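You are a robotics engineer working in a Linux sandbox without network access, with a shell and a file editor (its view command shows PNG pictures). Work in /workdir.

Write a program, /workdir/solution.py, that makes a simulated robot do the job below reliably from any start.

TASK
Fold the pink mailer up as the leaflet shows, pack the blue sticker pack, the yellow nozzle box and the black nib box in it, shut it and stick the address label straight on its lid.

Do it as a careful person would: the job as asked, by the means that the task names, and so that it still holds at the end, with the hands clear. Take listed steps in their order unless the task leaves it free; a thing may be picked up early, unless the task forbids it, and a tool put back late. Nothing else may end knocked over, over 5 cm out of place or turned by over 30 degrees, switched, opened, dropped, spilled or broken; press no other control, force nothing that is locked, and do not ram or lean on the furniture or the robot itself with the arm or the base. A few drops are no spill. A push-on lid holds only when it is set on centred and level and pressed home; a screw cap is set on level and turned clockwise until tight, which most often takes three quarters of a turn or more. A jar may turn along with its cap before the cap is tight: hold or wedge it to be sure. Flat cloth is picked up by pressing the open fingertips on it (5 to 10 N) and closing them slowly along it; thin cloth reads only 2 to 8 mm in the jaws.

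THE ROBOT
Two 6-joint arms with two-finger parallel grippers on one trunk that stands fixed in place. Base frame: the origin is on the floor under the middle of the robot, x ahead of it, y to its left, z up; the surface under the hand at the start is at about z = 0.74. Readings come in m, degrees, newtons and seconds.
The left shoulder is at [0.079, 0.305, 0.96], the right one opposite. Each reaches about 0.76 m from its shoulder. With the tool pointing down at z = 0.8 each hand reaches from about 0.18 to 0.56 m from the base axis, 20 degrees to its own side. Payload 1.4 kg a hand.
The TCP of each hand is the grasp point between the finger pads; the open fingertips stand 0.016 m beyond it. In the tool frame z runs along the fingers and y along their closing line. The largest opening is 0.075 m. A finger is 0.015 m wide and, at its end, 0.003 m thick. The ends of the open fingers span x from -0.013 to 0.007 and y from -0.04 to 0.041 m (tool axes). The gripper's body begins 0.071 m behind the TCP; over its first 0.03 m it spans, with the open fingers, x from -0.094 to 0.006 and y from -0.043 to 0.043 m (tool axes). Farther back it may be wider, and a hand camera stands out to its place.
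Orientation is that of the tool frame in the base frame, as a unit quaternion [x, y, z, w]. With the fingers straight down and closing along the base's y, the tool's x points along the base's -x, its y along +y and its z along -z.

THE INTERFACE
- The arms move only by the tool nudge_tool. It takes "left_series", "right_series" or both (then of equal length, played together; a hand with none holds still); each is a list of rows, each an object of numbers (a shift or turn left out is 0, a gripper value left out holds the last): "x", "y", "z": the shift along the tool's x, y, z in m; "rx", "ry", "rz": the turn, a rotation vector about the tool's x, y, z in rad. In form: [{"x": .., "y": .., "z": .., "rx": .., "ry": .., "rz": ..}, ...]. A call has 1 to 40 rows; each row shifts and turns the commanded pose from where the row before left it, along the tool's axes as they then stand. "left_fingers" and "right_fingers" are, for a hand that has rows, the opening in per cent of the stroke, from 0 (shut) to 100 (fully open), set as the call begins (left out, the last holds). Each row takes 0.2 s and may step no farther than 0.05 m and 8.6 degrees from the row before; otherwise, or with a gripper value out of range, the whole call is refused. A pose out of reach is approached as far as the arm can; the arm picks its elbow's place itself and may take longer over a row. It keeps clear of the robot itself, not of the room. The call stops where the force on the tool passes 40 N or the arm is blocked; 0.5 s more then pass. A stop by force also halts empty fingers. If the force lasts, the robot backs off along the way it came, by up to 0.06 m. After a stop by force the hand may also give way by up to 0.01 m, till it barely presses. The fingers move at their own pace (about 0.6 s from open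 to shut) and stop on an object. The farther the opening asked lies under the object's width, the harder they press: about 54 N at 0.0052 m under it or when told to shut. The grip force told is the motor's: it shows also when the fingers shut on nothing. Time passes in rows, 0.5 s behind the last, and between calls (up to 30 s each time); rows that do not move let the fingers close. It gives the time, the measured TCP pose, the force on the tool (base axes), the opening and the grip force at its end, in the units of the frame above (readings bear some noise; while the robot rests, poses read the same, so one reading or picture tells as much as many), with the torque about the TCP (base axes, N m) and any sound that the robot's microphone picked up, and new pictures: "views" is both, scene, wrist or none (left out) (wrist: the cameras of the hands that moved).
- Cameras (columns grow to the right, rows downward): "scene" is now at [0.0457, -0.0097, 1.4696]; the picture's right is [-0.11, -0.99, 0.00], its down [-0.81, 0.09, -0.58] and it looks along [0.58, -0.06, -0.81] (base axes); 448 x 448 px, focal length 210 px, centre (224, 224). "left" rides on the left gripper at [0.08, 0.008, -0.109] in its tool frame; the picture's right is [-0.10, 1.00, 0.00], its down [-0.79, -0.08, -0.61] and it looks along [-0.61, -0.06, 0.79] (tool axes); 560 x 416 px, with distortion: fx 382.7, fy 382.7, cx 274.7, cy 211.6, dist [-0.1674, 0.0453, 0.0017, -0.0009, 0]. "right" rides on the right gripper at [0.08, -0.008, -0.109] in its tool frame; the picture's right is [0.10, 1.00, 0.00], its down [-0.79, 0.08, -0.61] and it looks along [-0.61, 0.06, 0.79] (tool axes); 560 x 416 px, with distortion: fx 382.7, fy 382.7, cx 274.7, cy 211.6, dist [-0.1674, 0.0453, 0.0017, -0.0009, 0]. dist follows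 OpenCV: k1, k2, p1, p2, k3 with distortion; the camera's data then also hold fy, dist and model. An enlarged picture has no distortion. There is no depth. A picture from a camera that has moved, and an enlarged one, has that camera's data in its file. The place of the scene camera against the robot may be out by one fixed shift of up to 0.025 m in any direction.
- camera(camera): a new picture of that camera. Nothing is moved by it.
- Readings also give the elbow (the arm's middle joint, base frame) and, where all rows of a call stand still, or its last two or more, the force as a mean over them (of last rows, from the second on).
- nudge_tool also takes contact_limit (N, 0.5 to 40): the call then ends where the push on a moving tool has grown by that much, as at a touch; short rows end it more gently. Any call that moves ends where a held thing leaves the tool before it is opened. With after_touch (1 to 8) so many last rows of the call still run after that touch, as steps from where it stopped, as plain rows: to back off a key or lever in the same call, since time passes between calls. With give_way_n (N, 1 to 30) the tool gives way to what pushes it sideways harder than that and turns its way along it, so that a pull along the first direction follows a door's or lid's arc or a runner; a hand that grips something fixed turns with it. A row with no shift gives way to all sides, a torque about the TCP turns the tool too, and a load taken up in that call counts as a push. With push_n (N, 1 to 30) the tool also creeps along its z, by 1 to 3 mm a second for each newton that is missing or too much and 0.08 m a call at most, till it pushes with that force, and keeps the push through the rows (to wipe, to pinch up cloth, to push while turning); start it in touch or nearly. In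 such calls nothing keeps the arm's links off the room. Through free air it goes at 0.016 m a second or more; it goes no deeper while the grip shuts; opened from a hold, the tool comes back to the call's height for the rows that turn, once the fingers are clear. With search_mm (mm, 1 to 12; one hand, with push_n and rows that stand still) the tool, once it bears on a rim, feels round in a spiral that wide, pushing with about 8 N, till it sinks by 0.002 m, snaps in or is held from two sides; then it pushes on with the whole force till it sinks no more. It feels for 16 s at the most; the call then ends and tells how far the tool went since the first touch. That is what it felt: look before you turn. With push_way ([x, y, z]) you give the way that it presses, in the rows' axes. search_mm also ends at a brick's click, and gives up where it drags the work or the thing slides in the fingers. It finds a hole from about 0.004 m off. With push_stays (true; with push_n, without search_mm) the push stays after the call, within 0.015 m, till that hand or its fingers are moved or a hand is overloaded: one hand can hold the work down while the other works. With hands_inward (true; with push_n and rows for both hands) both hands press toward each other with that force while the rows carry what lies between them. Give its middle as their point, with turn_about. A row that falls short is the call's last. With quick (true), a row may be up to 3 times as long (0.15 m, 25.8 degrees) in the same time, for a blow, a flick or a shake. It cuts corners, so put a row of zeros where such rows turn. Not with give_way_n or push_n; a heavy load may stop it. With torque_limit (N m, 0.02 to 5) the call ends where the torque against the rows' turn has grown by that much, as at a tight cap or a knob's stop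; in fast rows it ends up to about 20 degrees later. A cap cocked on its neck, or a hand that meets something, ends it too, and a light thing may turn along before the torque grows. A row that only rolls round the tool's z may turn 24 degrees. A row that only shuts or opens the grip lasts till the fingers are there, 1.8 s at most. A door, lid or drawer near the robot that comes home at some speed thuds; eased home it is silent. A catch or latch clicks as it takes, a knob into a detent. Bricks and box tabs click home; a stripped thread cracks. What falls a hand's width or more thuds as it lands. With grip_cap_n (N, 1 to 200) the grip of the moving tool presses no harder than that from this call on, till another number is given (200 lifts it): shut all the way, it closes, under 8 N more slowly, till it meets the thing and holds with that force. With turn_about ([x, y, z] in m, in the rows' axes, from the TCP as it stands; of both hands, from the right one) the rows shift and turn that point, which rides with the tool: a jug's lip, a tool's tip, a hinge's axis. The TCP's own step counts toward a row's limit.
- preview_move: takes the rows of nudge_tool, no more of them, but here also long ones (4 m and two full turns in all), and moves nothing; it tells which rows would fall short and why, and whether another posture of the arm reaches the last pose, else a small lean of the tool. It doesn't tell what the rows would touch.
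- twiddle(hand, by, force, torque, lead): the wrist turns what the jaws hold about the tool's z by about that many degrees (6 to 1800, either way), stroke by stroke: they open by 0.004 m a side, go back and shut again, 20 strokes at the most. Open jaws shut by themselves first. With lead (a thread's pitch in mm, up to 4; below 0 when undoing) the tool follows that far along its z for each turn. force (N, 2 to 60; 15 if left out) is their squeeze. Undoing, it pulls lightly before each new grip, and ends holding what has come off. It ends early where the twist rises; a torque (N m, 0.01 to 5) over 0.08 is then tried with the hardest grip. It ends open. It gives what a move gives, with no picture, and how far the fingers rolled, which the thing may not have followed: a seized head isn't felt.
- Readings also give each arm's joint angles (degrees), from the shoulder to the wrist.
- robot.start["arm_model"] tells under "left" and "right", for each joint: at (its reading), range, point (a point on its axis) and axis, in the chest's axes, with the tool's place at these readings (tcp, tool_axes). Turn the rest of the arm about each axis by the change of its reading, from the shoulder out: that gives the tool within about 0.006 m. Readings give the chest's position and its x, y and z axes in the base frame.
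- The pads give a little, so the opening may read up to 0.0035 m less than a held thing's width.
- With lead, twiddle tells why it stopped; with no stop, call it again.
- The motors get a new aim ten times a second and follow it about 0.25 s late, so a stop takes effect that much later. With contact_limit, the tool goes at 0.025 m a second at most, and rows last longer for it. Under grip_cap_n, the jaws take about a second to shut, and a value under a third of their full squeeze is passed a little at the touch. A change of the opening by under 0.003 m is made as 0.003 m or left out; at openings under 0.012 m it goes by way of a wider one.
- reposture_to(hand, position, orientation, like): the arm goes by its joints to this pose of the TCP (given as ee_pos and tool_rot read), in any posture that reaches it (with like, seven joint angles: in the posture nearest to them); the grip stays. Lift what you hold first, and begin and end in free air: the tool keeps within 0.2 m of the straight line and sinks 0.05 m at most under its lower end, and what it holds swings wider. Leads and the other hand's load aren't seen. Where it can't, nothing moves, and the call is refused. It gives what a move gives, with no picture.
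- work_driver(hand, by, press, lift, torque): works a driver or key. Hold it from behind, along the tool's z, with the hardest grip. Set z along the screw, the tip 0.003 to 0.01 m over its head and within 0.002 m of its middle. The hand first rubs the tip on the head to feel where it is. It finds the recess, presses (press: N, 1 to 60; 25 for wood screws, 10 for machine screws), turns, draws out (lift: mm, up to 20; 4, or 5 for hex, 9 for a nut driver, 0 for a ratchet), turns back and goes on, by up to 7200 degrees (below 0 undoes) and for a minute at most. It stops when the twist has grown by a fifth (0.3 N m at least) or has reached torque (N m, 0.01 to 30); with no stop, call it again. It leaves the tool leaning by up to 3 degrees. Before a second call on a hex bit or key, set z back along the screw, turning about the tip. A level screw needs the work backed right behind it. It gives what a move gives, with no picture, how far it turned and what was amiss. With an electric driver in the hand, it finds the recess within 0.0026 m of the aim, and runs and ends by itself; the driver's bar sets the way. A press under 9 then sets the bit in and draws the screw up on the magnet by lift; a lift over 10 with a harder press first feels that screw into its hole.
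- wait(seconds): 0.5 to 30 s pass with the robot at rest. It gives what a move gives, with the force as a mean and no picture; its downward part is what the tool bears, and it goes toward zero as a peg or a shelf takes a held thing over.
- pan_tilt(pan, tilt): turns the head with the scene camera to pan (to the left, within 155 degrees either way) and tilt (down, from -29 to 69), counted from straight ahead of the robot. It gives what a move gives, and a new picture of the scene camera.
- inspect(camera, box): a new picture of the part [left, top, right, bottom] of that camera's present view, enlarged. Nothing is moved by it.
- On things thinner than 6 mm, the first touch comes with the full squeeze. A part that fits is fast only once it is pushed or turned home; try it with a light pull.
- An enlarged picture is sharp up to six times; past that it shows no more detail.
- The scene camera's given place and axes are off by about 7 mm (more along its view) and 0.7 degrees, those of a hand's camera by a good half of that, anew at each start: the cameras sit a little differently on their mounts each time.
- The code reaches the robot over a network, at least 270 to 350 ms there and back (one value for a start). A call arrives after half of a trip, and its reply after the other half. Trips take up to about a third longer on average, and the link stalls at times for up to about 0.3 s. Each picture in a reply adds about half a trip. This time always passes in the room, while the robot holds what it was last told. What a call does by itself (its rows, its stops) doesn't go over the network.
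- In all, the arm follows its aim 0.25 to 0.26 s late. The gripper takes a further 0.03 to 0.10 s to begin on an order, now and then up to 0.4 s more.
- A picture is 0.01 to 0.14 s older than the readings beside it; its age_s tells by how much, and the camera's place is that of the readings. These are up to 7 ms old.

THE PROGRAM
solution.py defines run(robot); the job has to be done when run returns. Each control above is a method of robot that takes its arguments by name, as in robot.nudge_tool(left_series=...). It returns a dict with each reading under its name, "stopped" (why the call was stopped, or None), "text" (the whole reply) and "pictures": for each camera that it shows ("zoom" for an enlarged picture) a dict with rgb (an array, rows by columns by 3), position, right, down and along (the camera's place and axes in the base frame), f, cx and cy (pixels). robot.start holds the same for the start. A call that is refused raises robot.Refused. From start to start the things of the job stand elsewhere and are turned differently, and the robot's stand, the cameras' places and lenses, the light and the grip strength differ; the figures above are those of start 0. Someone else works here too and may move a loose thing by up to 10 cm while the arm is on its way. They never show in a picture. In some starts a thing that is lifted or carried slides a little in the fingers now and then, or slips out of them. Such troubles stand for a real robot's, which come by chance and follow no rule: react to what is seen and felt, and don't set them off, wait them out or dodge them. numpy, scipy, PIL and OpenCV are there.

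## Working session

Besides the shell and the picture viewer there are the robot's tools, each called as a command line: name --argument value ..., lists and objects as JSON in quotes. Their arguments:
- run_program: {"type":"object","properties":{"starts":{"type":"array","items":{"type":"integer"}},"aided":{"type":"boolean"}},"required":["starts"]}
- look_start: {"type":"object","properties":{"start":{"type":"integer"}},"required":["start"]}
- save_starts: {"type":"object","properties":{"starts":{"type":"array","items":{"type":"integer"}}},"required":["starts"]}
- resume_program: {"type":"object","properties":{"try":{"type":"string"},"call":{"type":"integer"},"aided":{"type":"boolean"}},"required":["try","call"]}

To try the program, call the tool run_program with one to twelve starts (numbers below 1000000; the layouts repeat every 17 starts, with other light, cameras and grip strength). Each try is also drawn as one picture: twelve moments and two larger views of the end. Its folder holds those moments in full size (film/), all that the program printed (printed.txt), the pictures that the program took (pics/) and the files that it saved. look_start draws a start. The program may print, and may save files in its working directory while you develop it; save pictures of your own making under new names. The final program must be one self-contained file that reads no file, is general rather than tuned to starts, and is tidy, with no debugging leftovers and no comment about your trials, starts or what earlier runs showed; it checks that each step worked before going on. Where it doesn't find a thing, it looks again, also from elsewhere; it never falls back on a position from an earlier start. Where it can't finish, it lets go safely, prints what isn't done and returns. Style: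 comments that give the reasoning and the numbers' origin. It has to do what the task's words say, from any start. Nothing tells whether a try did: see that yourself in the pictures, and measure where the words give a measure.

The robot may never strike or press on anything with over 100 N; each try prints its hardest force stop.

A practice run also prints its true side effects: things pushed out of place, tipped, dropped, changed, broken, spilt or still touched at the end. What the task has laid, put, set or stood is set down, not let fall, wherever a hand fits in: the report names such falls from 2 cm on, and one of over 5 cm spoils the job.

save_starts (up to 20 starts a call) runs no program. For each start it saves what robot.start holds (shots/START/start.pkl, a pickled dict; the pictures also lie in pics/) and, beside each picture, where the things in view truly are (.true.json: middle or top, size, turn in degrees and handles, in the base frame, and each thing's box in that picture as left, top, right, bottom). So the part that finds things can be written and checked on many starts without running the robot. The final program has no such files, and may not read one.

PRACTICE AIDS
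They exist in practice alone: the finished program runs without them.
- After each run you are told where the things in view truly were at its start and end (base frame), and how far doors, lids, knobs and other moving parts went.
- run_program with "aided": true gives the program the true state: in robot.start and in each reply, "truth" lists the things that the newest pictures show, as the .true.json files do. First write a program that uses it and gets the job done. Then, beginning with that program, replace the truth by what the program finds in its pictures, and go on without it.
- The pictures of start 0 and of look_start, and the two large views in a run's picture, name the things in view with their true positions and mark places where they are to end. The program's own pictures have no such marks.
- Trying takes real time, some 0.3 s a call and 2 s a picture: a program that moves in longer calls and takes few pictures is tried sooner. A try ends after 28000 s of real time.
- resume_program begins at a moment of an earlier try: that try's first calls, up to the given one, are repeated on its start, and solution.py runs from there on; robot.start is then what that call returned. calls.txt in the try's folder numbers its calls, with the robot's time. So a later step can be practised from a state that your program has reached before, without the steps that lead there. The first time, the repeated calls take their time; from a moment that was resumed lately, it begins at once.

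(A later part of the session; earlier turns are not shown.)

```bash
cd /workdir; cat src/b_mailer.py src/d_hands.py src/f_fold.py
```

```text
# The blank's die line, measured in pictures: for each panel its parent, its crease (a point and the
# way in which the panel runs out from it) and its outline. Side panels are given for the right side.
CARD = 3.0
MIDDLE_PANELS = {
    "floor": (None, None, None, [(-103, -64), (103, -64), (103, 64), (-103, 64)]),
    "front": ("floor", (0, -64), (0, -1), [(-100, -135), (100, -135), (100, -64), (-100, -64)]),
    "back": ("floor", (0, 64), (0, 1), [(-100, 64), (100, 64), (100, 135), (-100, 135)]),
    "lid": ("back", (0, 135), (0, 1), [(-92.5, 135), (92.5, 135), (92.5, 260), (-92.5, 260)]),
    "tuck": ("lid", (0, 260), (0, 1), [(-87.7, 260), (87.7, 260), (87.7, 305.5), (82, 319.6), (67.7, 325.5),
                                       (-67.7, 325.5), (-82, 319.6), (-87.7, 305.5)]),
}
SIDE_PANELS = {
    "front ear": ("front", (100, 0), (1, 0), [(100, -134), (135, -131), (159.5, -117), (159.5, -66), (100, -66)]),
    "back ear": ("back", (100, 0), (1, 0), [(100, 66), (159.5, 66), (159.5, 117), (135, 131), (100, 134)]),
    "outer": ("floor", (103, 0), (1, 0), [(103, -65), (174.3, -65), (174.3, 65), (103, 65)]),
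    "top": ("outer", (174.3, 0), (1, 0), [(174.3, -61), (181, -61), (181, 61), (174.3, 61)]),
    "inner": ("top", (181, 0), (1, 0), [(181, -61), (249.4, -58), (249.4, 58), (181, 61)]),
    "wing": ("lid", (92.5, 0), (1, 0), [(92.5, 136), (112, 141), (130, 154), (144, 171), (154.5, 190),
                                        (154.5, 232), (92.5, 253)]),
}


def panel_table():
    """Panels by name, or by (name, side): parent, crease point, crease axis, outline."""
    table = {}
    for side, panels in ((None, MIDDLE_PANELS), (LEFT, SIDE_PANELS), (RIGHT, SIDE_PANELS)):
        mirror = vec(side or 1, 1, 1)
        for name, (parent, point, way, outline) in panels.items():
            corners = np.column_stack([outline, np.zeros(len(outline))]) * mirror
            crease = (vec(*point, CARD / 2) * mirror, cross(vec(*way, 0) * mirror, Z)) if parent else (None, None)
            table[(name, side) if side else name] = ((parent, side) if parent in SIDE_PANELS else parent,
                                                     *crease, corners[::side or 1])
    return table


PANELS = panel_table()


def fold(angles):
    """Rotation and shift of each panel in the box frame when the creases stand at `angles`."""
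    placed = {"floor": (np.eye(3), ZERO)}
    for key, (parent, point, axis, _) in PANELS.items():
        if parent:
            rot, shift = placed[parent]
            bend = turn(axis, angles.get(key, 0.0))
            placed[key] = rot @ bend, shift + rot @ (point - bend @ point)
    return placed


def slabs(angles):
    """The corners of each panel's two faces in the box frame."""
    return {key: np.r_[PANELS[key][3], PANELS[key][3] + CARD * Z] @ rot.T + shift
            for key, (rot, shift) in fold(angles).items()}


class Hands:
    """Moves that all steps share. Places are in the box frame."""

    def at(self, place, rot, force=ZERO, point=TIP):
        return self.box.pose(vec(*place), rot, force, point)

    def felt(self, side):
        """Where the point that the hand was last aimed by has got to."""
        arm = self.rig.arm[side]
        return self.box.local(arm.here(arm.aim.point).place)

    def way_to(self, side, pose, height):
        """Straight up to `height`, across and down to `pose`."""
        now = self.rig.arm[side].aim
        rise = [p.moved(max(0.0, height - p.at(TIP)[2]) * Z) for p in (now, pose)]
        return rise + [pose]

    def hop(self, poses, height, gaps=None, **options):
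        return self.rig.go({side: self.way_to(side, pose, height) for side, pose in poses.items()},
                           gaps=gaps, **options)

    def unload(self, side):
        """End a push before the hand leaves, or its sprung-back arm would drag the card."""
        return self.rig.move(side, self.rig.arm[side].aim.moved())

    def take_stand(self, side, pose, place, rot, force, height):
        """This hand goes to `pose`; the other holds the card down at `place` with its shut fingertips."""
        work, hold = self.way_to(side, pose, height), self.way_to(-side, self.at((*place, 14), rot), height)
        # The working hand makes room before the other comes in.
        self.rig.go({side: work, -side: hold[:1] + hold}, gaps={side: WIDE, -side: 0})
        self.st('hop') #dbg
        self.press(-side, place, rot, force)

    def press(self, side, place, rot, force):
        self.rig.move(side, [self.at((*place, 8), rot), self.at((*place, CARD), rot, -5 * Z)], 6, hold=1)
        self.rig.move(side, self.at((*place, self.felt(side)[2]), rot, (4 - force) * Z))


PALM = vec(6, 0, -71)                   # the front edge of the gripper's body in the tool frame
WIDE = 64.0                             # the opening at which one finger works and the other is clear


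class Folding(Seeing):
    """Steps 2 to 5 of the leaflet."""

    def achieve(self, trouble, done, action, *creases, tries=3):
        """Repeat `action` until a look at the mailer and its `creases` shows that it is `done`."""
        while not done():
            if tries == 0:
                raise Failed(trouble)
            tries -= 1
            action()
            self.look(*creases)

    def near(self):
        """The hand on whose side the mailer stands."""
        return RIGHT if self.box.origin[1] < 25 else LEFT

    def lift_edge(self, side, edge, inward, length, rot, top=60):
        """Raise a flat flap by friction: a fingertip is pushed against its edge and led along its arc."""
        arm, edge, point = self.rig.arm[side], vec(*edge, 0), finger(rot, -inward, WIDE)

        def at(place, force=ZERO):
            return self.at(place, rot, force, point)

        def arc(angle):
            radial, up = cos(angle) * inward - sin(angle) * Z, sin(angle) * inward + cos(angle) * Z
            return at(start + length * (inward - radial), min(8, 4 + 1.5 * angle) * radial + min(angle / 5, 2) * up)
        for clearance in (6, 8, 4.5):
            clear = edge - clearance * inward
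            self.rig.move(side, [at(clear + 25 * Z), at(clear + 8 * Z)], 25, gap=WIDE, hold=1)
            aim = clear + (clear + 8 * Z - self.felt(side))
            self.rig.move(side, at(aim, -8 * Z), 3, hold=1)
            self.st('touch', side) #dbg
            # The rubber tip sticks to the table till its load is nearly gone. Eased off by half a
            # millimetre a row it then slides into the edge; any faster and it shoots over the card.
            start = aim + self.felt(side)[2] * Z + clearance * inward
            rises = [*np.arange(0, 3.5, 0.5), 3.6, 4.4, 6, 8.5, 12, 17, 22]
            self.rig.move(side, [at(start, 4 * inward - 4 * Z)] + [arc(np.degrees(rise / length)) for rise in rises])
            self.st('22', side, -side) #dbg
            # A tip that has slipped off springs inward by the 17 mm or so that the push bends the arm.
            lifted = (self.felt(side) - edge) @ inward < 13
            if lifted:
                self.rig.move(side, [arc(a) for a in range(26, top + 1, 6)])
                self.st('top', side, -side) #dbg
            self.rig.move(side, [arm.aim.moved(force=arm.aim.force / 3), arm.aim.moved(self.box.rot @ (8 * Z - 30 * inward))], 12)
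            if lifted:
                return True
        return False

    def fold_flat(self, side, crease, inward, length, rot, hold, start=28, push=0.0, end=180):
        """Push a flap that rests at `start` over until it lies on the card: only then does it rest upright."""
        crease, radius, point = vec(*crease, CARD), length - 20, finger(rot, -inward, WIDE)
        deep = min(15, length * sin(start) + 1)

        def at(place, force=ZERO):
            return self.at(crease + place, rot, force, point)

        def on_edge(angle, force):
            return at((length * sin(angle) - deep) * Z - length * cos(angle) * inward, force * inward)

        def on_face(angle, force=0.0):
            return at(radius * (sin(angle) * Z - cos(angle) * inward), force * (sin(angle) * inward + cos(angle) * Z))
        # The tip rises with the flap's edge at first: sliding up the pad it would lock by friction.
        self.rig.move(side, [at(height * Z - (length + 9) * inward) for height in (45, 4 if push == 0 else 0)], 25, gap=WIDE)
        self.rig.move(side, [at((length * sin(start) - deep) * Z - (length * cos(start) + 6) * inward)] * (start > 35)
                      + [at((length * sin(start) - deep) * Z - (length * cos(start) - 2) * inward), on_edge(start + 1, push * 0.6)]
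                      + [on_edge(a, push) for a in np.linspace(start + 5, 45, 4) if start < 40], 8)
        self.st('45', side, -side) #dbg
        self.rig.move(side, [on_edge(max(a, start + 1), push * share) for a, share in ((56, 0.9), (67, 0.75), (78, 0.65))], 10)
        self.st('78', side, -side) #dbg
        self.rig.move(side, [on_face(a, 0.7 * push) for a in range(92, 130, 12)], 10)
        self.st('128', side, -side) #dbg
        flat = [on_face(a) for a in range(140, 170, 12)] + [at(radius * inward + 3 * Z, -8 * Z)]
        self.rig.move(side, flat if end == 180 else on_face(end, 0.7 * push), 10, hold=hold)
        self.st('flat', side, -side) #dbg
        self.rig.move(side, [on_face(a) for a in (min(150, end), 120, 90)] + [at(height * Z - 25 * inward) for height in (radius, 95)], 25)
        self.st('rest', side) #dbg

    def slide_blank(self, target):
        """Two fingertips on the side walls slide and turn the blank."""
        way = turn(Z, -wrap(self.box.yaw - target.yaw) / 2) @ U
        rot = {s: target.rot @ tool(-V, (s * U, 12), (-V, 8)) for s in NAME}
        frames = [Frame(*(self.box.origin + k * (target.origin - self.box.origin))[:2],
                        self.box.yaw + k * wrap(target.yaw - self.box.yaw)) for k in np.linspace(0, 1.2, 7)]
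        spots = {s: [f.world(s * 140 * way + CARD * Z) for f in frames] for s in NAME}
        self.hop({s: Pose(p[0] + 10 * Z, rot[s]) for s, p in spots.items()}, 110, {LEFT: 0, RIGHT: 0})
        self.rig.go({s: [Pose(p[0], rot[s]), Pose(p[0], rot[s], -12 * Z)] for s, p in spots.items()}, 6, hold=1)
        # Under this load the middle of the tips reads 2.3 mm over the table when they are on the card.
        for arm in self.rig.arm.values():
            arm.lengthen(np.clip(arm.here().place[2] - 2.3, -4, 4) if not MOCK else 0)
        print('longer', *[round(arm.longer, 1) for arm in self.rig.arm.values()]) #dbg
        slip = {s: self.rig.arm[s].here().place - p[0] for s, p in spots.items()}
        # The card slides on the table at a third of the load; the rubber tips hold three times that.
        pull = {s: 4 * (p[-1] - p[0]) / max(10, np.linalg.norm(p[-1] - p[0])) - 12 * Z for s, p in spots.items()}
        self.rig.go({s: [Pose(q, rot[s], pull[s]) for q in p[1:]] for s, p in spots.items()}, 15)
        aims = {s: p[-1] for s, p in spots.items()}
        for _ in range(2):
            lag = {s: (spots[s][-1] + slip[s] - self.rig.arm[s].here().place) * (U + V) for s in NAME}
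            if max(map(np.linalg.norm, lag.values())) > 3:
                aims = {s: aims[s] + lag[s] for s in NAME}
                self.rig.go({s: Pose(aims[s], rot[s], pull[s]) for s in NAME}, 8)
        ends = {s: self.rig.arm[s].here().place * (U + V) + CARD * Z for s in NAME}
        self.rig.go({s: [Pose(p, rot[s], -12 * Z), Pose(p, rot[s]), Pose(p + 30 * Z, rot[s])] for s, p in ends.items()}, 12)
        self.box = target

    def square_blank(self, target, slack):
        """Slide the blank to `target` unless it lies there already, to within `slack` mm."""
        def there():
            miss = self.box.origin - target.origin
            return abs(miss[0]) < slack and abs(miss[1]) < 2 * slack and abs(wrap(self.box.yaw - target.yaw)) < slack / 2
        self.achieve("the blank does not slide into place", there, lambda: self.slide_blank(target), tries=5)

    def crease_back_ear(self, side):
        out, angle = side * U, self.angles.get(("back ear", side), 0)
        rot = tool(-V, (out, 8), (-V, 4))
        self.take_stand(side, self.at((side * (130 if angle < 10 else 175), 92, 40 + angle), rot),
                        (-side * 35, 45), tool(-V, (-out, 25), (-V, 10)), 22, 100)
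        self.st('hold', -side) #dbg
        if angle >= 10 or self.lift_edge(side, (side * 159.5, 92), -out, 60, rot):
            self.fold_flat(side, (side * 100, 92), -out, 60, tool(-V, (out, 22), (-V, 10)), 5, 28 if angle < 10 else angle)
            self.angles["back ear", side] = 95
        self.unload(-side)

    def pinch_front(self, side):
        """The front crease is too stiff for a push on the edge alone. So one fingertip stands on the crease,
        the other closes into the thumb notch, and the hand rolls over the first one."""
        arm, rot, far = self.rig.arm[side], tool(side * U, (-V, 2)), vec(0, -64, CARD)
        point = finger(rot, V, OPEN)
        self.hop({side: self.at(far + 8 * Z, rot, ZERO, point), -side: self.at((-side * 200, 0, 150), tool(-V, (-side * U, 15)))},
                 60, {side: OPEN, -side: 0}, hold=1)
        aim = far + (far + 8 * Z - self.felt(side))
        # 20 N bends the wrist enough to level the two tips on table and card.
        self.rig.move(side, [self.at(aim, rot, ZERO, point), self.at(aim - 37 * V - 2 * Z, rot, -20 * Z)], 3, hold=1)
        self.st('press', side) #dbg
        pinched = self.rig.move(side, arm.aim, gap=0, hold=6, grip_cap_n=12) and arm.gap > 55
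        self.st('shut', side) #dbg
        if pinched or MOCK:
            point = finger(rot, V, arm.gap if not MOCK else 62)
            pivot = self.box.local(arm.here(point).place)
            self.rig.move(side, [self.at(pivot, turn(-U, a) @ rot, -22 * Z, point)
                                 for a in (1, 2, 3, 4, 6, 8, 10, 12, 15, 18, 21, 25, 30, 35)], hold=8)
            self.st('35', side) #dbg
        self.rig.move(side, arm.aim.moved(), gap=OPEN, hold=2)
        self.rig.move(side, [arm.aim.moved(20 * Z), self.at((0, -95, 75), rot)], 25)
        self.st('rest') #dbg
        self.angles["front"] = 15

    def fold_front(self, side):
        out, angle = side * U, self.angles.get("front", 0)
        if angle < 8:
            return self.pinch_front(side)
        rot, hold, u = tool(out, (out, 31), (-V, 6)), tool(-V, (V, 3), (-out, 38)), side * 70
        self.take_stand(side, self.at((u, -111 - angle / 2, 50 + angle / 2), rot), (side * 3, 28), hold, 30, 60 + angle / 2)
        self.st('hold', -side) #dbg
        holder = self.rig.arm[-side].aim
        self.rig.move(-side, holder.moved(force=holder.force - 4 * self.box.rot @ V))
        self.hint({'front': 90}) #dbg
        self.fold_flat(side, (u, -64), V, 71, rot, 30, 12 if angle < 24 else angle - 3, 8, 138)
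        self.unload(-side)
        self.angles["front"] = 81

    def sweep(self, side, crease, along, inward, rot, radius, gap, squeeze, hold):
        """Fold a flap flat in the air. It runs out `along` from the crease and is to turn `inward`."""
        point = finger(rot, inward, gap)
        arc = [self.at(crease + radius * (cos(a) * along + sin(a) * inward), rot, ZERO, point)
               for a in range(-50, 161, 15)]
        self.rig.move(side, arc, 12)
        self.st('swept', side, -side) #dbg
        self.rig.move(side, self.at(crease - radius * along + 2 * inward, rot), 5, gap=0, hold=hold, grip_cap_n=squeeze)
        self.st('clamped', side, -side) #dbg

    def fold_front_ear(self, side):
        out = side * U
        rot, hold = tool(out, (out, 33)), tool(-out, (-out, 33))
        self.rig.go({-side: self.way_to(-side, self.at((-side * 68, -64, 50), hold), 110),
                     side: self.way_to(side, self.at((side * 123, -92, 42), rot, ZERO, finger(rot, V, 52)), 110)},
                    gaps={side: 52, -side: 50})
        self.rig.grip(-side, 0, grip_cap_n=40)
        self.st('wall held', -side) #dbg
        self.sweep(side, vec(side * 100, -64, 42), out, V, rot, 36, 52, 15, 10)
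        self.rig.move(side, self.at((side * 64, -62, 42), rot), gap=52, hold=2)
        self.rig.move(side, [self.at((side * 64, -62, 100), rot)], 20)
        self.rig.grip(-side, 50)
        self.angles["front ear", side] = 95
        self.st('ear', side) #dbg

    def raise_side(self, side):
        out = side * U
        rot, hold = tool(-V, (out, 8)), tool(-V, (-V, 15), (-out, 18))
        self.take_stand(side, self.at((side * 220, 0, 40 + self.angles.get(("inner", side), 0)), rot), (-side * 12, -5), hold, 22, 130)
        self.st('hold', -side) #dbg
        if self.angles.get(("inner", side), 0) < 12 and not self.lift_edge(side, (side * 249.4, 0), -out, 72, rot):
            return self.unload(-side)
        self.rig.move(side, self.at((side * 262, 0, 95), rot), 25)
        self.rig.grip(side, 0)
        self.rig.move(side, [self.at((side * 262, 0, 14), rot), self.at((side * 252, 0, 7), rot)], 25)
        rot = tool(-V, (out, 25))
        self.st('before', side) #dbg
        self.rig.move(side, [self.at((side * (103 + 118 * cos(a)), 0, 118 * sin(a)), tool(-V, (out, min(25, 8 + a / 2))))
                             for a in range(10, 61, 10)], 15)
        self.st(60, side, -side) #dbg
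        self.rig.move(side, [self.at((side * (103 + 118 * cos(a)), 0, 118 * sin(a)), rot) for a in range(70, 101, 10)]
                      + [self.at((side * 62, 0, 100), rot)], 15)
        self.st(110, side, -side) #dbg
        self.rig.move(side, [self.at((side * 110, 0, 118), rot), self.at((side * 170, 0, 105), rot),
                             self.at((side * 200, 0, 105), rot), self.at((side * 200, 0, 160), rot)], 25)
        self.angles.update({("outer", side): 36, ("top", side): 10, ("inner", side): 30})
        self.st('rest', side) #dbg
        self.unload(-side)

    def raise_back(self, side):
        """Swing the back wall upright by its ears, hand over hand. This hand ends up holding it."""
        crease = vec(0, 64, CARD / 2)

        def on_ear(hand, slant, angle, above=0.0):
            """The hand on its ear, leaning `slant` degrees less than the wall has turned."""
            rot = tool(-V, (-V, angle - slant))
            return self.at(crease + turn(U, angle) @ vec(hand * 99, 38, 38) - above * rot[:, 2], rot)
        grips = ((side, -6, 0, 33), (-side, 19, 32, 57), (side, 44, 56, 85))
        self.hop({hand: on_ear(hand, slant, start, 45) for hand, slant, start, _ in grips[:2]}, 130, {LEFT: 36, RIGHT: 36})
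        for i, (hand, slant, start, end) in enumerate(grips):
            self.rig.move(hand, [on_ear(hand, slant, start, 45), on_ear(hand, slant, start)], 20)
            self.rig.grip(hand, 0, grip_cap_n=200)
            self.st('ear held', hand) #dbg
            if i:
                self.rig.grip(-hand, 36)
                aside = on_ear(-hand, 30, 57, 60) if i == 1 else self.at((-hand * 170, 0, 130), tool(-V, (-V, 30), (-hand * U, 20)))
                self.rig.move(-hand, [on_ear(-hand, grips[i - 1][1], start, 40), aside], 25)
            self.hint({'back': (start + end) / 2}) if i == 9 else 0 #dbg
            self.rig.move(hand, [on_ear(hand, slant, a) for a in np.linspace(start, end, 6)[1:]])
            self.hint({'back': end}) #dbg
            self.st('swung', hand) #dbg
        self.rig.move(side, self.rig.arm[side].aim.moved(force=-16 * Z), hold=1)
        self.st('held', side) #dbg

    def roll_side(self, side):
        """Raise a side's outer wall and roll its inner wall over the ears until both tabs click into the floor."""
        out, v = side * U, 16
        self.rig.heard = ""

        def rot(tilt):
            return tool(-V, (-V, 44), (out, tilt))

        def inner(centre, radius, angle, tilt, push=0.0, gap=44):
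            """The inner fingertip `angle` inward of straight above `centre`, pushing on along its arc."""
            radial, onward = cos(angle) * Z - sin(angle) * out, -sin(angle) * Z - cos(angle) * out
            return self.at(103 * out + (v - 4) * V + centre * Z + radius * radial, rot(tilt), push * onward, finger(rot(tilt), -out, gap) + 6 * U)
        self.hop({side: inner(1.5, 140, -62, 20)}, 135, {side: 44})
        self.st('ready', side, -side) #dbg
        self.hint({(k, side): 90 for k in ('outer', 'top', 'inner')}) #dbg
        self.rig.move(side, [inner(1.5, r, a, t, 1.5) for r, a, t in ((100, -52, 24), (92, -35, 32), (88, -15, 40), (88, 0, 40))], 10)
        self.st('up', side, -side) #dbg
        for r, a, tilt, push in ((15, 25, 40, 6), (15, 50, 40, 9), (15, 75, 40, 11), (15, 100, 38, 12), (16, 120, 32, 13)):
            self.rig.move(side, inner(73, r, a, tilt, push), 3)
            self.st(a, side, -side) #dbg

        def astride(tilt, gap, z, force):
            """The outer finger lies against the outer wall: with its tip, or leaning inward with its face."""
            return self.at((side * (104.5 + max(0.0, -sin(tilt)) * (73 - z)), v, z), rot(tilt), -force * Z, finger(rot(tilt), out, gap))

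        def on_ridge(z, force):
            return self.at((side * 99.5, v - 65, z), rot(0), -force * Z, PALM)
        for tilt, gap, z in ((16, 30, 38), (0, 26, 23)):
            for _ in range(3):
                if self.rig.move(side, astride(tilt, gap, z, 0), 8, gap=gap, hold=1, grip_cap_n=20):
                    break
            self.st(tilt, side, -side) #dbg
        self.rig.move(side, astride(-4, 14, 23, 0), gap=0, hold=6, grip_cap_n=10)
        self.st('squeezed', side, -side) #dbg
        for z, force in ((79, 4), (77, 10), (76, 15), (75, 20), (74, 23)):
            if 'click' not in self.rig.heard:
                self.rig.move(side, on_ridge(z, force), 3, hold=2)
                self.st('slid', side, -side) #dbg
        for gap in (12, 15, 0):
            if 'click' not in self.rig.heard:
                self.rig.move(side, on_ridge(74, 22), 3, hold=4, gap=gap)
                self.st(gap, side, -side) #dbg
        if 'click' in self.rig.heard or MOCK:
            return self.rig.move(side, on_ridge(75, 12), gap=0, hold=3)
        raise Failed("the tabs of a side wall do not lock")

    def roll_sides(self, holder):
        self.raise_back(holder)
        self.roll_side(-holder)
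        self.unload(holder)
        self.rig.grip(holder, 40)
        self.st('let go', LEFT, RIGHT) #dbg
        self.roll_side(holder)
        # Both hands now slide the box to where the lid is easiest to reach, on the patch that the blank covered.
        grips = {s: self.rig.arm[s].here() for s in NAME}
        start, self.box = self.box, Frame(410, self.box.origin[1] - np.clip(self.box.origin[1], -145, 145), 0)
        self.rig.go({s: [grip, self.at(start.local(grip.place), start.rot.T @ grip.rot)] for s, grip in grips.items()}, 15, hold=1)
        self.rig.go({s: self.rig.arm[s].aim for s in NAME}, gaps={LEFT: 36, RIGHT: 36}, hold=3)
        self.rig.go({s: self.rig.arm[s].aim.moved(100 * Z) for s in NAME}, 25)
        self.angles = {key: 90.0 for key in PANELS if key != "floor" and "lid" not in lineage(key)} | {"lid": 0.0}
        self.st('rolled', LEFT, RIGHT) #dbg
```

```bash
cd /workdir; cat src/e_seeing.py src/g_pack.py src/j_job.py dev/x5.py
```

```text
# Length, width and height of each thing, as measured in pictures.
GOODS = {"blue sticker pack": (85, 52, 16), "yellow nozzle box": (75, 48, 16), "black nib box": (70, 40, 16)}
LABEL = (90, 60, 0)
BOARD, FEEDER = 8.0, 75.0               # the heights at which the goods and the label lie


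class Seeing(Hands):
    """Finding the things, and keeping track of them."""

    def hand_views(self):
        return [HandView(self.rig.reply["pictures"][arm.name], arm)
                for arm in self.rig.arm.values() if arm.name in self.rig.reply["pictures"]]

    def scene_view(self, points=None, margin=0.0):
        """The head camera's picture, enlarged around `points`, and corrected once the camera is calibrated."""
        if points is None:
            view = View(self.rig.robot.camera(camera="scene")["pictures"]["scene"])
        else:
            pixels = self.scene.project(np.concatenate([points + margin * way for way in (U, -U, V, -V)]))[0]
            middle, half = (pixels.min(0) + pixels.max(0)) / 2, max(38, np.ptp(pixels, axis=0).max() / 2 + 4)
            size = np.array(self.scene.light.shape[::-1] * 2)
            window = np.r_[middle - half, middle + half].clip(0, size).astype(int).tolist()
            view = View(self.rig.robot.inspect(camera="scene", box=window)["pictures"]["zoom"])
        view.shift_by(self.scene_error, view.place)
        return view

    def park(self):
        """Both hands up and out to the sides, where they hide nothing from the head camera."""
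        poses = {s: Pose(vec(240, -s * 525, 230), tool(-U, (s * V - U, 12))) for s in NAME}
        ways = {s: self.way_to(s, pose, 120) for s, pose in poses.items()
                if np.linalg.norm(self.rig.arm[s].aim.at(TIP) - pose.place) > 30}
        if ways:
            self.rig.go(ways)

    def looks(self, points, margin):
        """Pictures of a place, for as long as more are wanted: from the head, then from each hand."""
        self.park()
        yield self.scene_view(points, margin)
        middle = points.mean(0)
        for side in sorted(NAME, key=lambda s: s * middle[1]):
            # A hand's camera looks 37 degrees ahead of its fingers.
            pose = Pose(vec(np.clip(middle[0] - 110, 250, 380), -side * np.clip(-side * middle[1], 0, 480), 300), tool(-U))
            self.hop({side: pose}, 300, {side: OPEN}, hold=1, views="wrist")
            views = self.hand_views()
            self.park()
            yield from views

    def find_mailer(self):
        self.rig.go({s: arm.aim.moved() for s, arm in self.rig.arm.items()}, gaps={LEFT: OPEN, RIGHT: OPEN})
        self.park()
        for pan in (0, 25, -25):
            self.scene = View(self.rig.robot.pan_tilt(pan=pan, tilt=57)["pictures"]["scene"])
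            self.box = find_blank(self.scene)
            if self.box:
                return
        raise Failed("the flat mailer is not to be seen")

    def calibrate_arms(self):
        """Picture the blank from postures like those of the work to come, and fit the errors of arms and head."""
        for _ in range(3):
            stand = Frame(np.clip(self.box.origin[0], 350, 400), np.clip(self.box.origin[1], -90, 90), 0)
            views = []
            for u, v, z, swing, forward, outward in ((130, 70, 170, 0, 5, 10), (110, 110, 130, 0, 35, 12), (140, -20, 125, 0, 0, 28),
                                                     (100, 20, 150, 45, 18, 18), (90, -20, 125, 90, 5, 30), (105, -40, 190, 80, 12, 12)):
                self.rig.go({s: stand.pose(vec(s * u, v, z), tool(turn(Z, s * swing) @ -V, (-V, forward), (s * U, outward)))
                             for s in NAME}, hold=2, views="wrist")
                views += self.hand_views()
            self.park()
            if MOCK: return #dbg
            before, self.scene = self.box, self.scene_view()
            self.box = find_blank(self.scene) or before
            # The pictures only fit together if nobody has moved the blank meanwhile.
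            if np.linalg.norm(self.box.origin - before.origin) < 12 and abs(wrap(self.box.yaw - before.yaw)) < 6:
                break
        self.box, errors = calibrate(list(self.rig.arm.values()), views, self.box)
        print('cal', np.array([e for _, e in errors]), *[f'\n  {np.degrees(a.offsets)} {a.shift} {a.mount[:3]}' for a in self.rig.arm.values()]) #dbg
        for arm in self.rig.arm.values():
            arm.rebase()
        blank = Mailer(self.box, {})
        view = self.scene_view(blank.corners(), 30)
        place, rot = view.place, view.rot
        view.shift_by(np.r_[self.box.origin - match_outline(blank, [view], 50, 3).box.origin, ZERO], place)
        fit_mailer(blank, [view], (15, 0.012), reach=(12, 8, 5, 3, 2), backed_too=False)
        self.scene_error = np.r_[view.place - place, unspin(view.rot @ rot.T)]
        self.scene.shift_by(self.scene_error, self.scene.place)
        self.set_gauge() #dbg

    def survey(self):
        self.find_mailer()
        self.calibrate_arms()
        self.table = find_table(self.scene) if not MOCK else (vec(200, -650), vec(1000, 650))
        for name in GOODS:
            self.find_thing(name)
        self.find_label()

    def look(self, *creases):
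        """Measure where the mailer stands, and the angles of the creases that were worked on."""
        if MOCK: self.park(); self.hint(self.angles); return self.st('look') #dbg
        choices = {crease: range(0, 111, 5) for crease in creases}
        best = (Mailer(self.box, self.angles), 0.0)
        for shift, swing in ((25, 10), (120, 40), (25, 10)):
            guess = Mailer(best[0].box, self.angles)
            for view in self.looks(guess.corners(), shift):
                best = max(best, track(match_outline(guess, [view], shift, swing), view, choices), key=lambda found: found[1])
                if shift < 100 or best[1] > 0.3:
                    break
            # In a close view half of the edges or more are found when the fit is right, and a fifth when it is wrong.
            if best[1] > 0.4 and shift < 100:
                break
        self.seen(*best, creases, view) #dbg
        if best[1] < 0.25:
            raise Failed("the mailer is not to be seen")
        self.box, self.angles, self.view = best[0].box, best[0].angles, view

    def spot(self, view, colour, size, base, near, span):
        """A closer fit of a block that has been seen at about `near`."""
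        return find_block(view, colour, size, base, near.origin - span, near.origin + span,
                          near.yaw + np.arange(-9, 10, 1.0), 1.0)

    def search(self, name, colour, size, base, yaws, least):
        """Look for a thing within 130 mm of where it was last seen, then all over the table."""
        low, high = self.table[0] + 20, vec(750, self.table[1][1] - 20)
        # The goods lie together, so one that has not been seen yet is sought by the others.
        known = [frame.origin[:2] for key, frame in self.places.items() if key == name or {key, name} <= set(GOODS)]
        last = self.places[name].origin[:2] if name in self.places else np.mean(known, 0) if known else None
        regions = [] if last is None else [(np.maximum(low, last - 130 - 70 * (name not in self.places)), np.minimum(high, last + 130 + 70 * (name not in self.places)))]
        for low, high in regions + [(low, high)]:
            for view in self.looks(np.c_[[low, high, (low[0], high[1]), (high[0], low[1])], np.zeros(4)], 40):
                frame = find_block(view, colour, size, base, low, high, yaws, 2.5)[0]
                if not isinstance(view, HandView):
                    view = self.scene_view(frame.origin[None] + base * Z, 90)
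                frame, score = self.spot(view, colour, size, base, frame, 12)
                self.found(name, frame, score) #dbg
                if score > least:
                    self.places[name] = frame
                    return frame, view
        raise Failed(f"the {name} is not to be seen")

    def find_thing(self, name):
        """One of the goods, and the height of what it lies on."""
        if MOCK: self.park(); c, y = things.place(START % 17, name); self.places.setdefault(name, Frame(c[0], c[1], y)); return self.places[name], 8 #dbg
        colour, size = name.split()[0], GOODS[name]
        thing, view = self.search(name, colour, size, BOARD, range(0, 180, 6), 0.38)
        around = view.sample(view.pink, view.project(thing.world([(u * (size[1] / 2 + 14), v, 0) for u in NAME for v in (-25, 0, 25)]))[0])
        if (around < GREEN).mean() > 0.6 or (around > 2 * PINK).mean() > 0.6:
            return self.spot(view, colour, size, 0.0, thing, 12)[0], 0.0
        return thing, BOARD

    def find_label(self):
        if MOCK: self.park(); c, y = things.place(START % 17, 'address label'); self.places['address label'] = Frame(c[0], c[1], y + 90); return self.places['address label'] #dbg
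        return self.search("address label", "white", LABEL, FEEDER, range(-78, 79, 6), 0.4)[0]


# Where each thing is to lie across the box. They end 8 mm apart, which leaves room
# for a fingertip, and clear of where the lid's wings come down.
BERTHS = {"blue sticker pack": -52, "yellow nozzle box": 6, "black nib box": 58}
LEAN = 24                               # leaning less, the hand's body meets the upright lid; more, the front wall


class Packing(Folding):
    """Putting the goods into the open mailer."""

    def grasp_for(self, thing, base, width):
        """A pose that takes a thing across its width, or None if it is out of reach."""
        arm = self.rig.arm[RIGHT]
        for roll in (0, 5, -5):
            for camera in (-thing.rot[:, 1], thing.rot[:, 1]):
                height = base + 5 + abs(sin(roll)) * width / 2
                pose = Pose(thing.origin + 16 * camera + height * Z, turn(camera, roll) @ tool(camera, (camera, LEAN)))
                if all(arm.solve(pose.moved(rise * Z), arm.home, 3)[1] < 1 for rise in (0, 60)):
                    return pose
        return None

    def draw_near(self, thing, base, size):
        """Slide a thing that is too far off toward the shoulder, under both fingertips."""
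        arm = self.rig.arm[RIGHT]
        way = thing.rot[:, 0] * np.sign(thing.rot[:, 0] @ (arm.points[0] - thing.origin))
        length = 15 + next((d for d in range(10, 90, 10)
                            if self.grasp_for(Frame(*(thing.origin + d * way)[:2], thing.yaw), base, size[1])), 90)
        top = Pose(thing.origin + (base + size[2]) * Z, tool(way, (way, 38)), ZERO, TIP + 6 * U)
        self.rig.move(RIGHT, [top.moved(70 * Z), top.moved(15 * Z)], gap=36)
        self.rig.move(RIGHT, top.moved(force=-6 * Z), 5, hold=2)
        self.st('on top', RIGHT) #dbg
        top = top.moved((arm.here(top.point).place - top.place)[2] * Z)
        self.rig.move(RIGHT, [top.moved(d * way, 2 * way - 5 * Z) for d in (0, length)], 10)
        self.st('drawn', RIGHT) #dbg
        end = arm.here(top.point)
        self.rig.move(RIGHT, [end.moved(force=-3 * Z), end, end.moved(50 * Z)], 15)
        if MOCK: self.places[[k for k, f in self.places.items() if f is thing][0]] = Frame(*(thing.origin + length * way)[:2], thing.yaw) #dbg

    def carry_in(self, name):
        arm, size, u = self.rig.arm[RIGHT], GOODS[name], BERTHS[name]
        thing, base = self.find_thing(name)
        width, wide = size[1], min(OPEN, size[1] + 24)
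        pose = self.grasp_for(thing, base, width)
        if pose is None:
            return self.draw_near(thing, base, size)
        # Close to the robot, the way up slants forward, past its mounting plate.
        up = Z + np.clip((330 - thing.origin[0]) / 250, 0, 0.4) * U
        self.rig.move(RIGHT, [pose.moved(90 * up), pose.moved(60 * up)], gap=wide, hold=1, views="wrist")
        seen, score = self.spot(*self.hand_views(), name.split()[0], size, base, thing, 25) if not MOCK else (thing, 1)
        self.found(name, seen, score) #dbg
        if score < 0.3:
            return
        swing = turn(Z, seen.yaw - thing.yaw)
        pose = Pose(seen.origin + swing @ (pose.place - thing.origin), swing @ pose.rot)
        self.rig.move(RIGHT, [pose.moved(28 * Z), pose], 12, hold=1)
        # The outer finger thickens upward: near a side wall the hand leans inward to clear the wall's top.
        tilt, gate = 10 * round(u / 55), self.at((235, -35, 125), tool(-V, (-V, LEAN)))
        place = self.at((u, -12, CARD + 5 + abs(sin(tilt)) * width / 2), tool(-V, (-V, LEAN), (-U, tilt)))
        held = abs(self.rig.grip(RIGHT, 0, hold=4, grip_cap_n=25) - width) < 6 or MOCK
        self.st('held', RIGHT) #dbg
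        if held:
            arrived = self.rig.move(RIGHT, [pose.moved(25 * Z), pose.moved(70 * up), gate, place.moved(100 * Z)], 35, hold=1)
            self.st('over', RIGHT) #dbg
            if not arrived and arm.gap > width - 6:
                self.hop({RIGHT: place.moved(100 * Z)}, 125)
            held = arm.gap > width - 6 or MOCK
        if held:
            self.rig.move(RIGHT, [place.moved(15 * Z), place.moved(-1 * Z)], 12, hold=1)
            self.st('down', RIGHT) #dbg
        self.rig.grip(RIGHT, width + 6 if held else wide, hold=2)
        self.rig.move(RIGHT, [arm.aim.moved(25 * Z), arm.aim.moved(105 * Z if held else 60 * up)], 25)
        if MOCK: self.mock_in.add(name) #dbg

    def inside(self, name):
        """Whether a thing lies on the mailer's floor, by the last look at the mailer."""
        if MOCK: return name in self.mock_in #dbg
        thing, score = find_block(self.view, name.split()[0], GOODS[name], CARD, self.box.origin - (30, 85, 0),
                                  self.box.origin + (30, 85, 0), self.box.yaw + np.arange(-90, 90, 6), 2.0)
        self.found(name, thing, score) #dbg
        return score > 0.35

    def pack(self):
        for name in GOODS:
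            self.achieve(f"the {name} is not packed", lambda: self.inside(name), lambda: self.carry_in(name), tries=6)


class Job(Labelling):
    def __init__(self, robot):
        self.rig = Rig(robot)
        self.scene_error, self.angles, self.places = np.zeros(6), {}, {}

    def bend(self, crease, least, action, *others, tries=3):
        """Repeat `action` until a crease rests at `least` degrees or more."""
        name = crease if isinstance(crease, str) else f"{NAME[crease[1]]} {crease[0]}"
        self.achieve(f"the {name} panel is not folded", lambda: self.angles.get(crease, 0) >= least, action, crease, *others, tries=tries)

    def lay_out(self):
        self.station = choose_place(self.scene, self.box, self.table[0][0], self.places["address label"],
                                    [self.places[name] for name in GOODS]) if not MOCK else Frame(*MOCK_BOX)
        print('station', self.table, self.station.origin, self.station.yaw) #dbg
        self.slide_blank(self.station)
        self.look()
        self.square_blank(self.station, 6)

    def flat_step(self, crease, least, action, *others, tries=3):
        """As long as both sides lie flat, a blank that has strayed can be slid back first."""
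        def attempt():
            if max(self.angles.get((name, s), 0) for name in ("outer", "inner") for s in NAME) < 10:
                self.square_blank(self.station, 14)
            action()
        self.bend(crease, least, attempt, *others, tries=tries)

    def roll(self):
        self.roll_sides(self.near())
        self.look()

    def steps(self):
        yield "find the mailer", self.survey
        yield "lay it out", self.lay_out
        yield "fold the front wall", lambda: self.flat_step("front", 70, lambda: self.fold_front(self.near()), tries=7)
        for s in NAME:
            yield f"fold the {NAME[s]} front ear", lambda: self.flat_step(("front ear", s), 78, lambda: self.fold_front_ear(s))
        for s in NAME:
            yield f"fold the {NAME[s]} back ear", lambda: self.flat_step(("back ear", s), 78, lambda: self.crease_back_ear(s), tries=4)
        for s in NAME:
            yield f"raise the {NAME[s]} side", lambda: self.flat_step(("outer", s), 22, lambda: self.raise_side(s), ("inner", s), tries=4)
        yield "lock the side walls", self.roll
        yield "pack the goods", self.pack
        for s in (RIGHT, LEFT):
            yield f"fold the {NAME[s]} wing", lambda: self.bend(("wing", s), 80, lambda: self.fold_wing(s))
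        yield "fold the tuck", lambda: self.bend("tuck", 35, lambda: self.fold_tuck(-self.near()))
        yield "shut the lid", lambda: self.bend("lid", 82, lambda: self.tuck_in(self.near()), "tuck", tries=1)
        yield "stick the label on", self.label_lid
class DJob(Job,Dbg):
    def __init__(s,robot):
        spy=Spy(robot); s.setup(spy); Job.__init__(s,spy); s.hint({})
        if MOCK: s.use_prior(); s.box=Frame(*MOCK_BOX); s.find_mailer=s.park
STOP=os.environ.get('STOP') or 'xx'
def run(robot):
    j=DJob(robot); done=j.restore()
    try:
        for name,f in j.steps():
            if done:
                if name==done: done=None
                continue
            if MOCK: print(name)
            f(); j.mark(name)
            if STOP in name: break
    except Failed as e: print('FAILED',e)
    except Exception:
        import traceback; print(traceback.format_exc())
    j.spy.dump()
```

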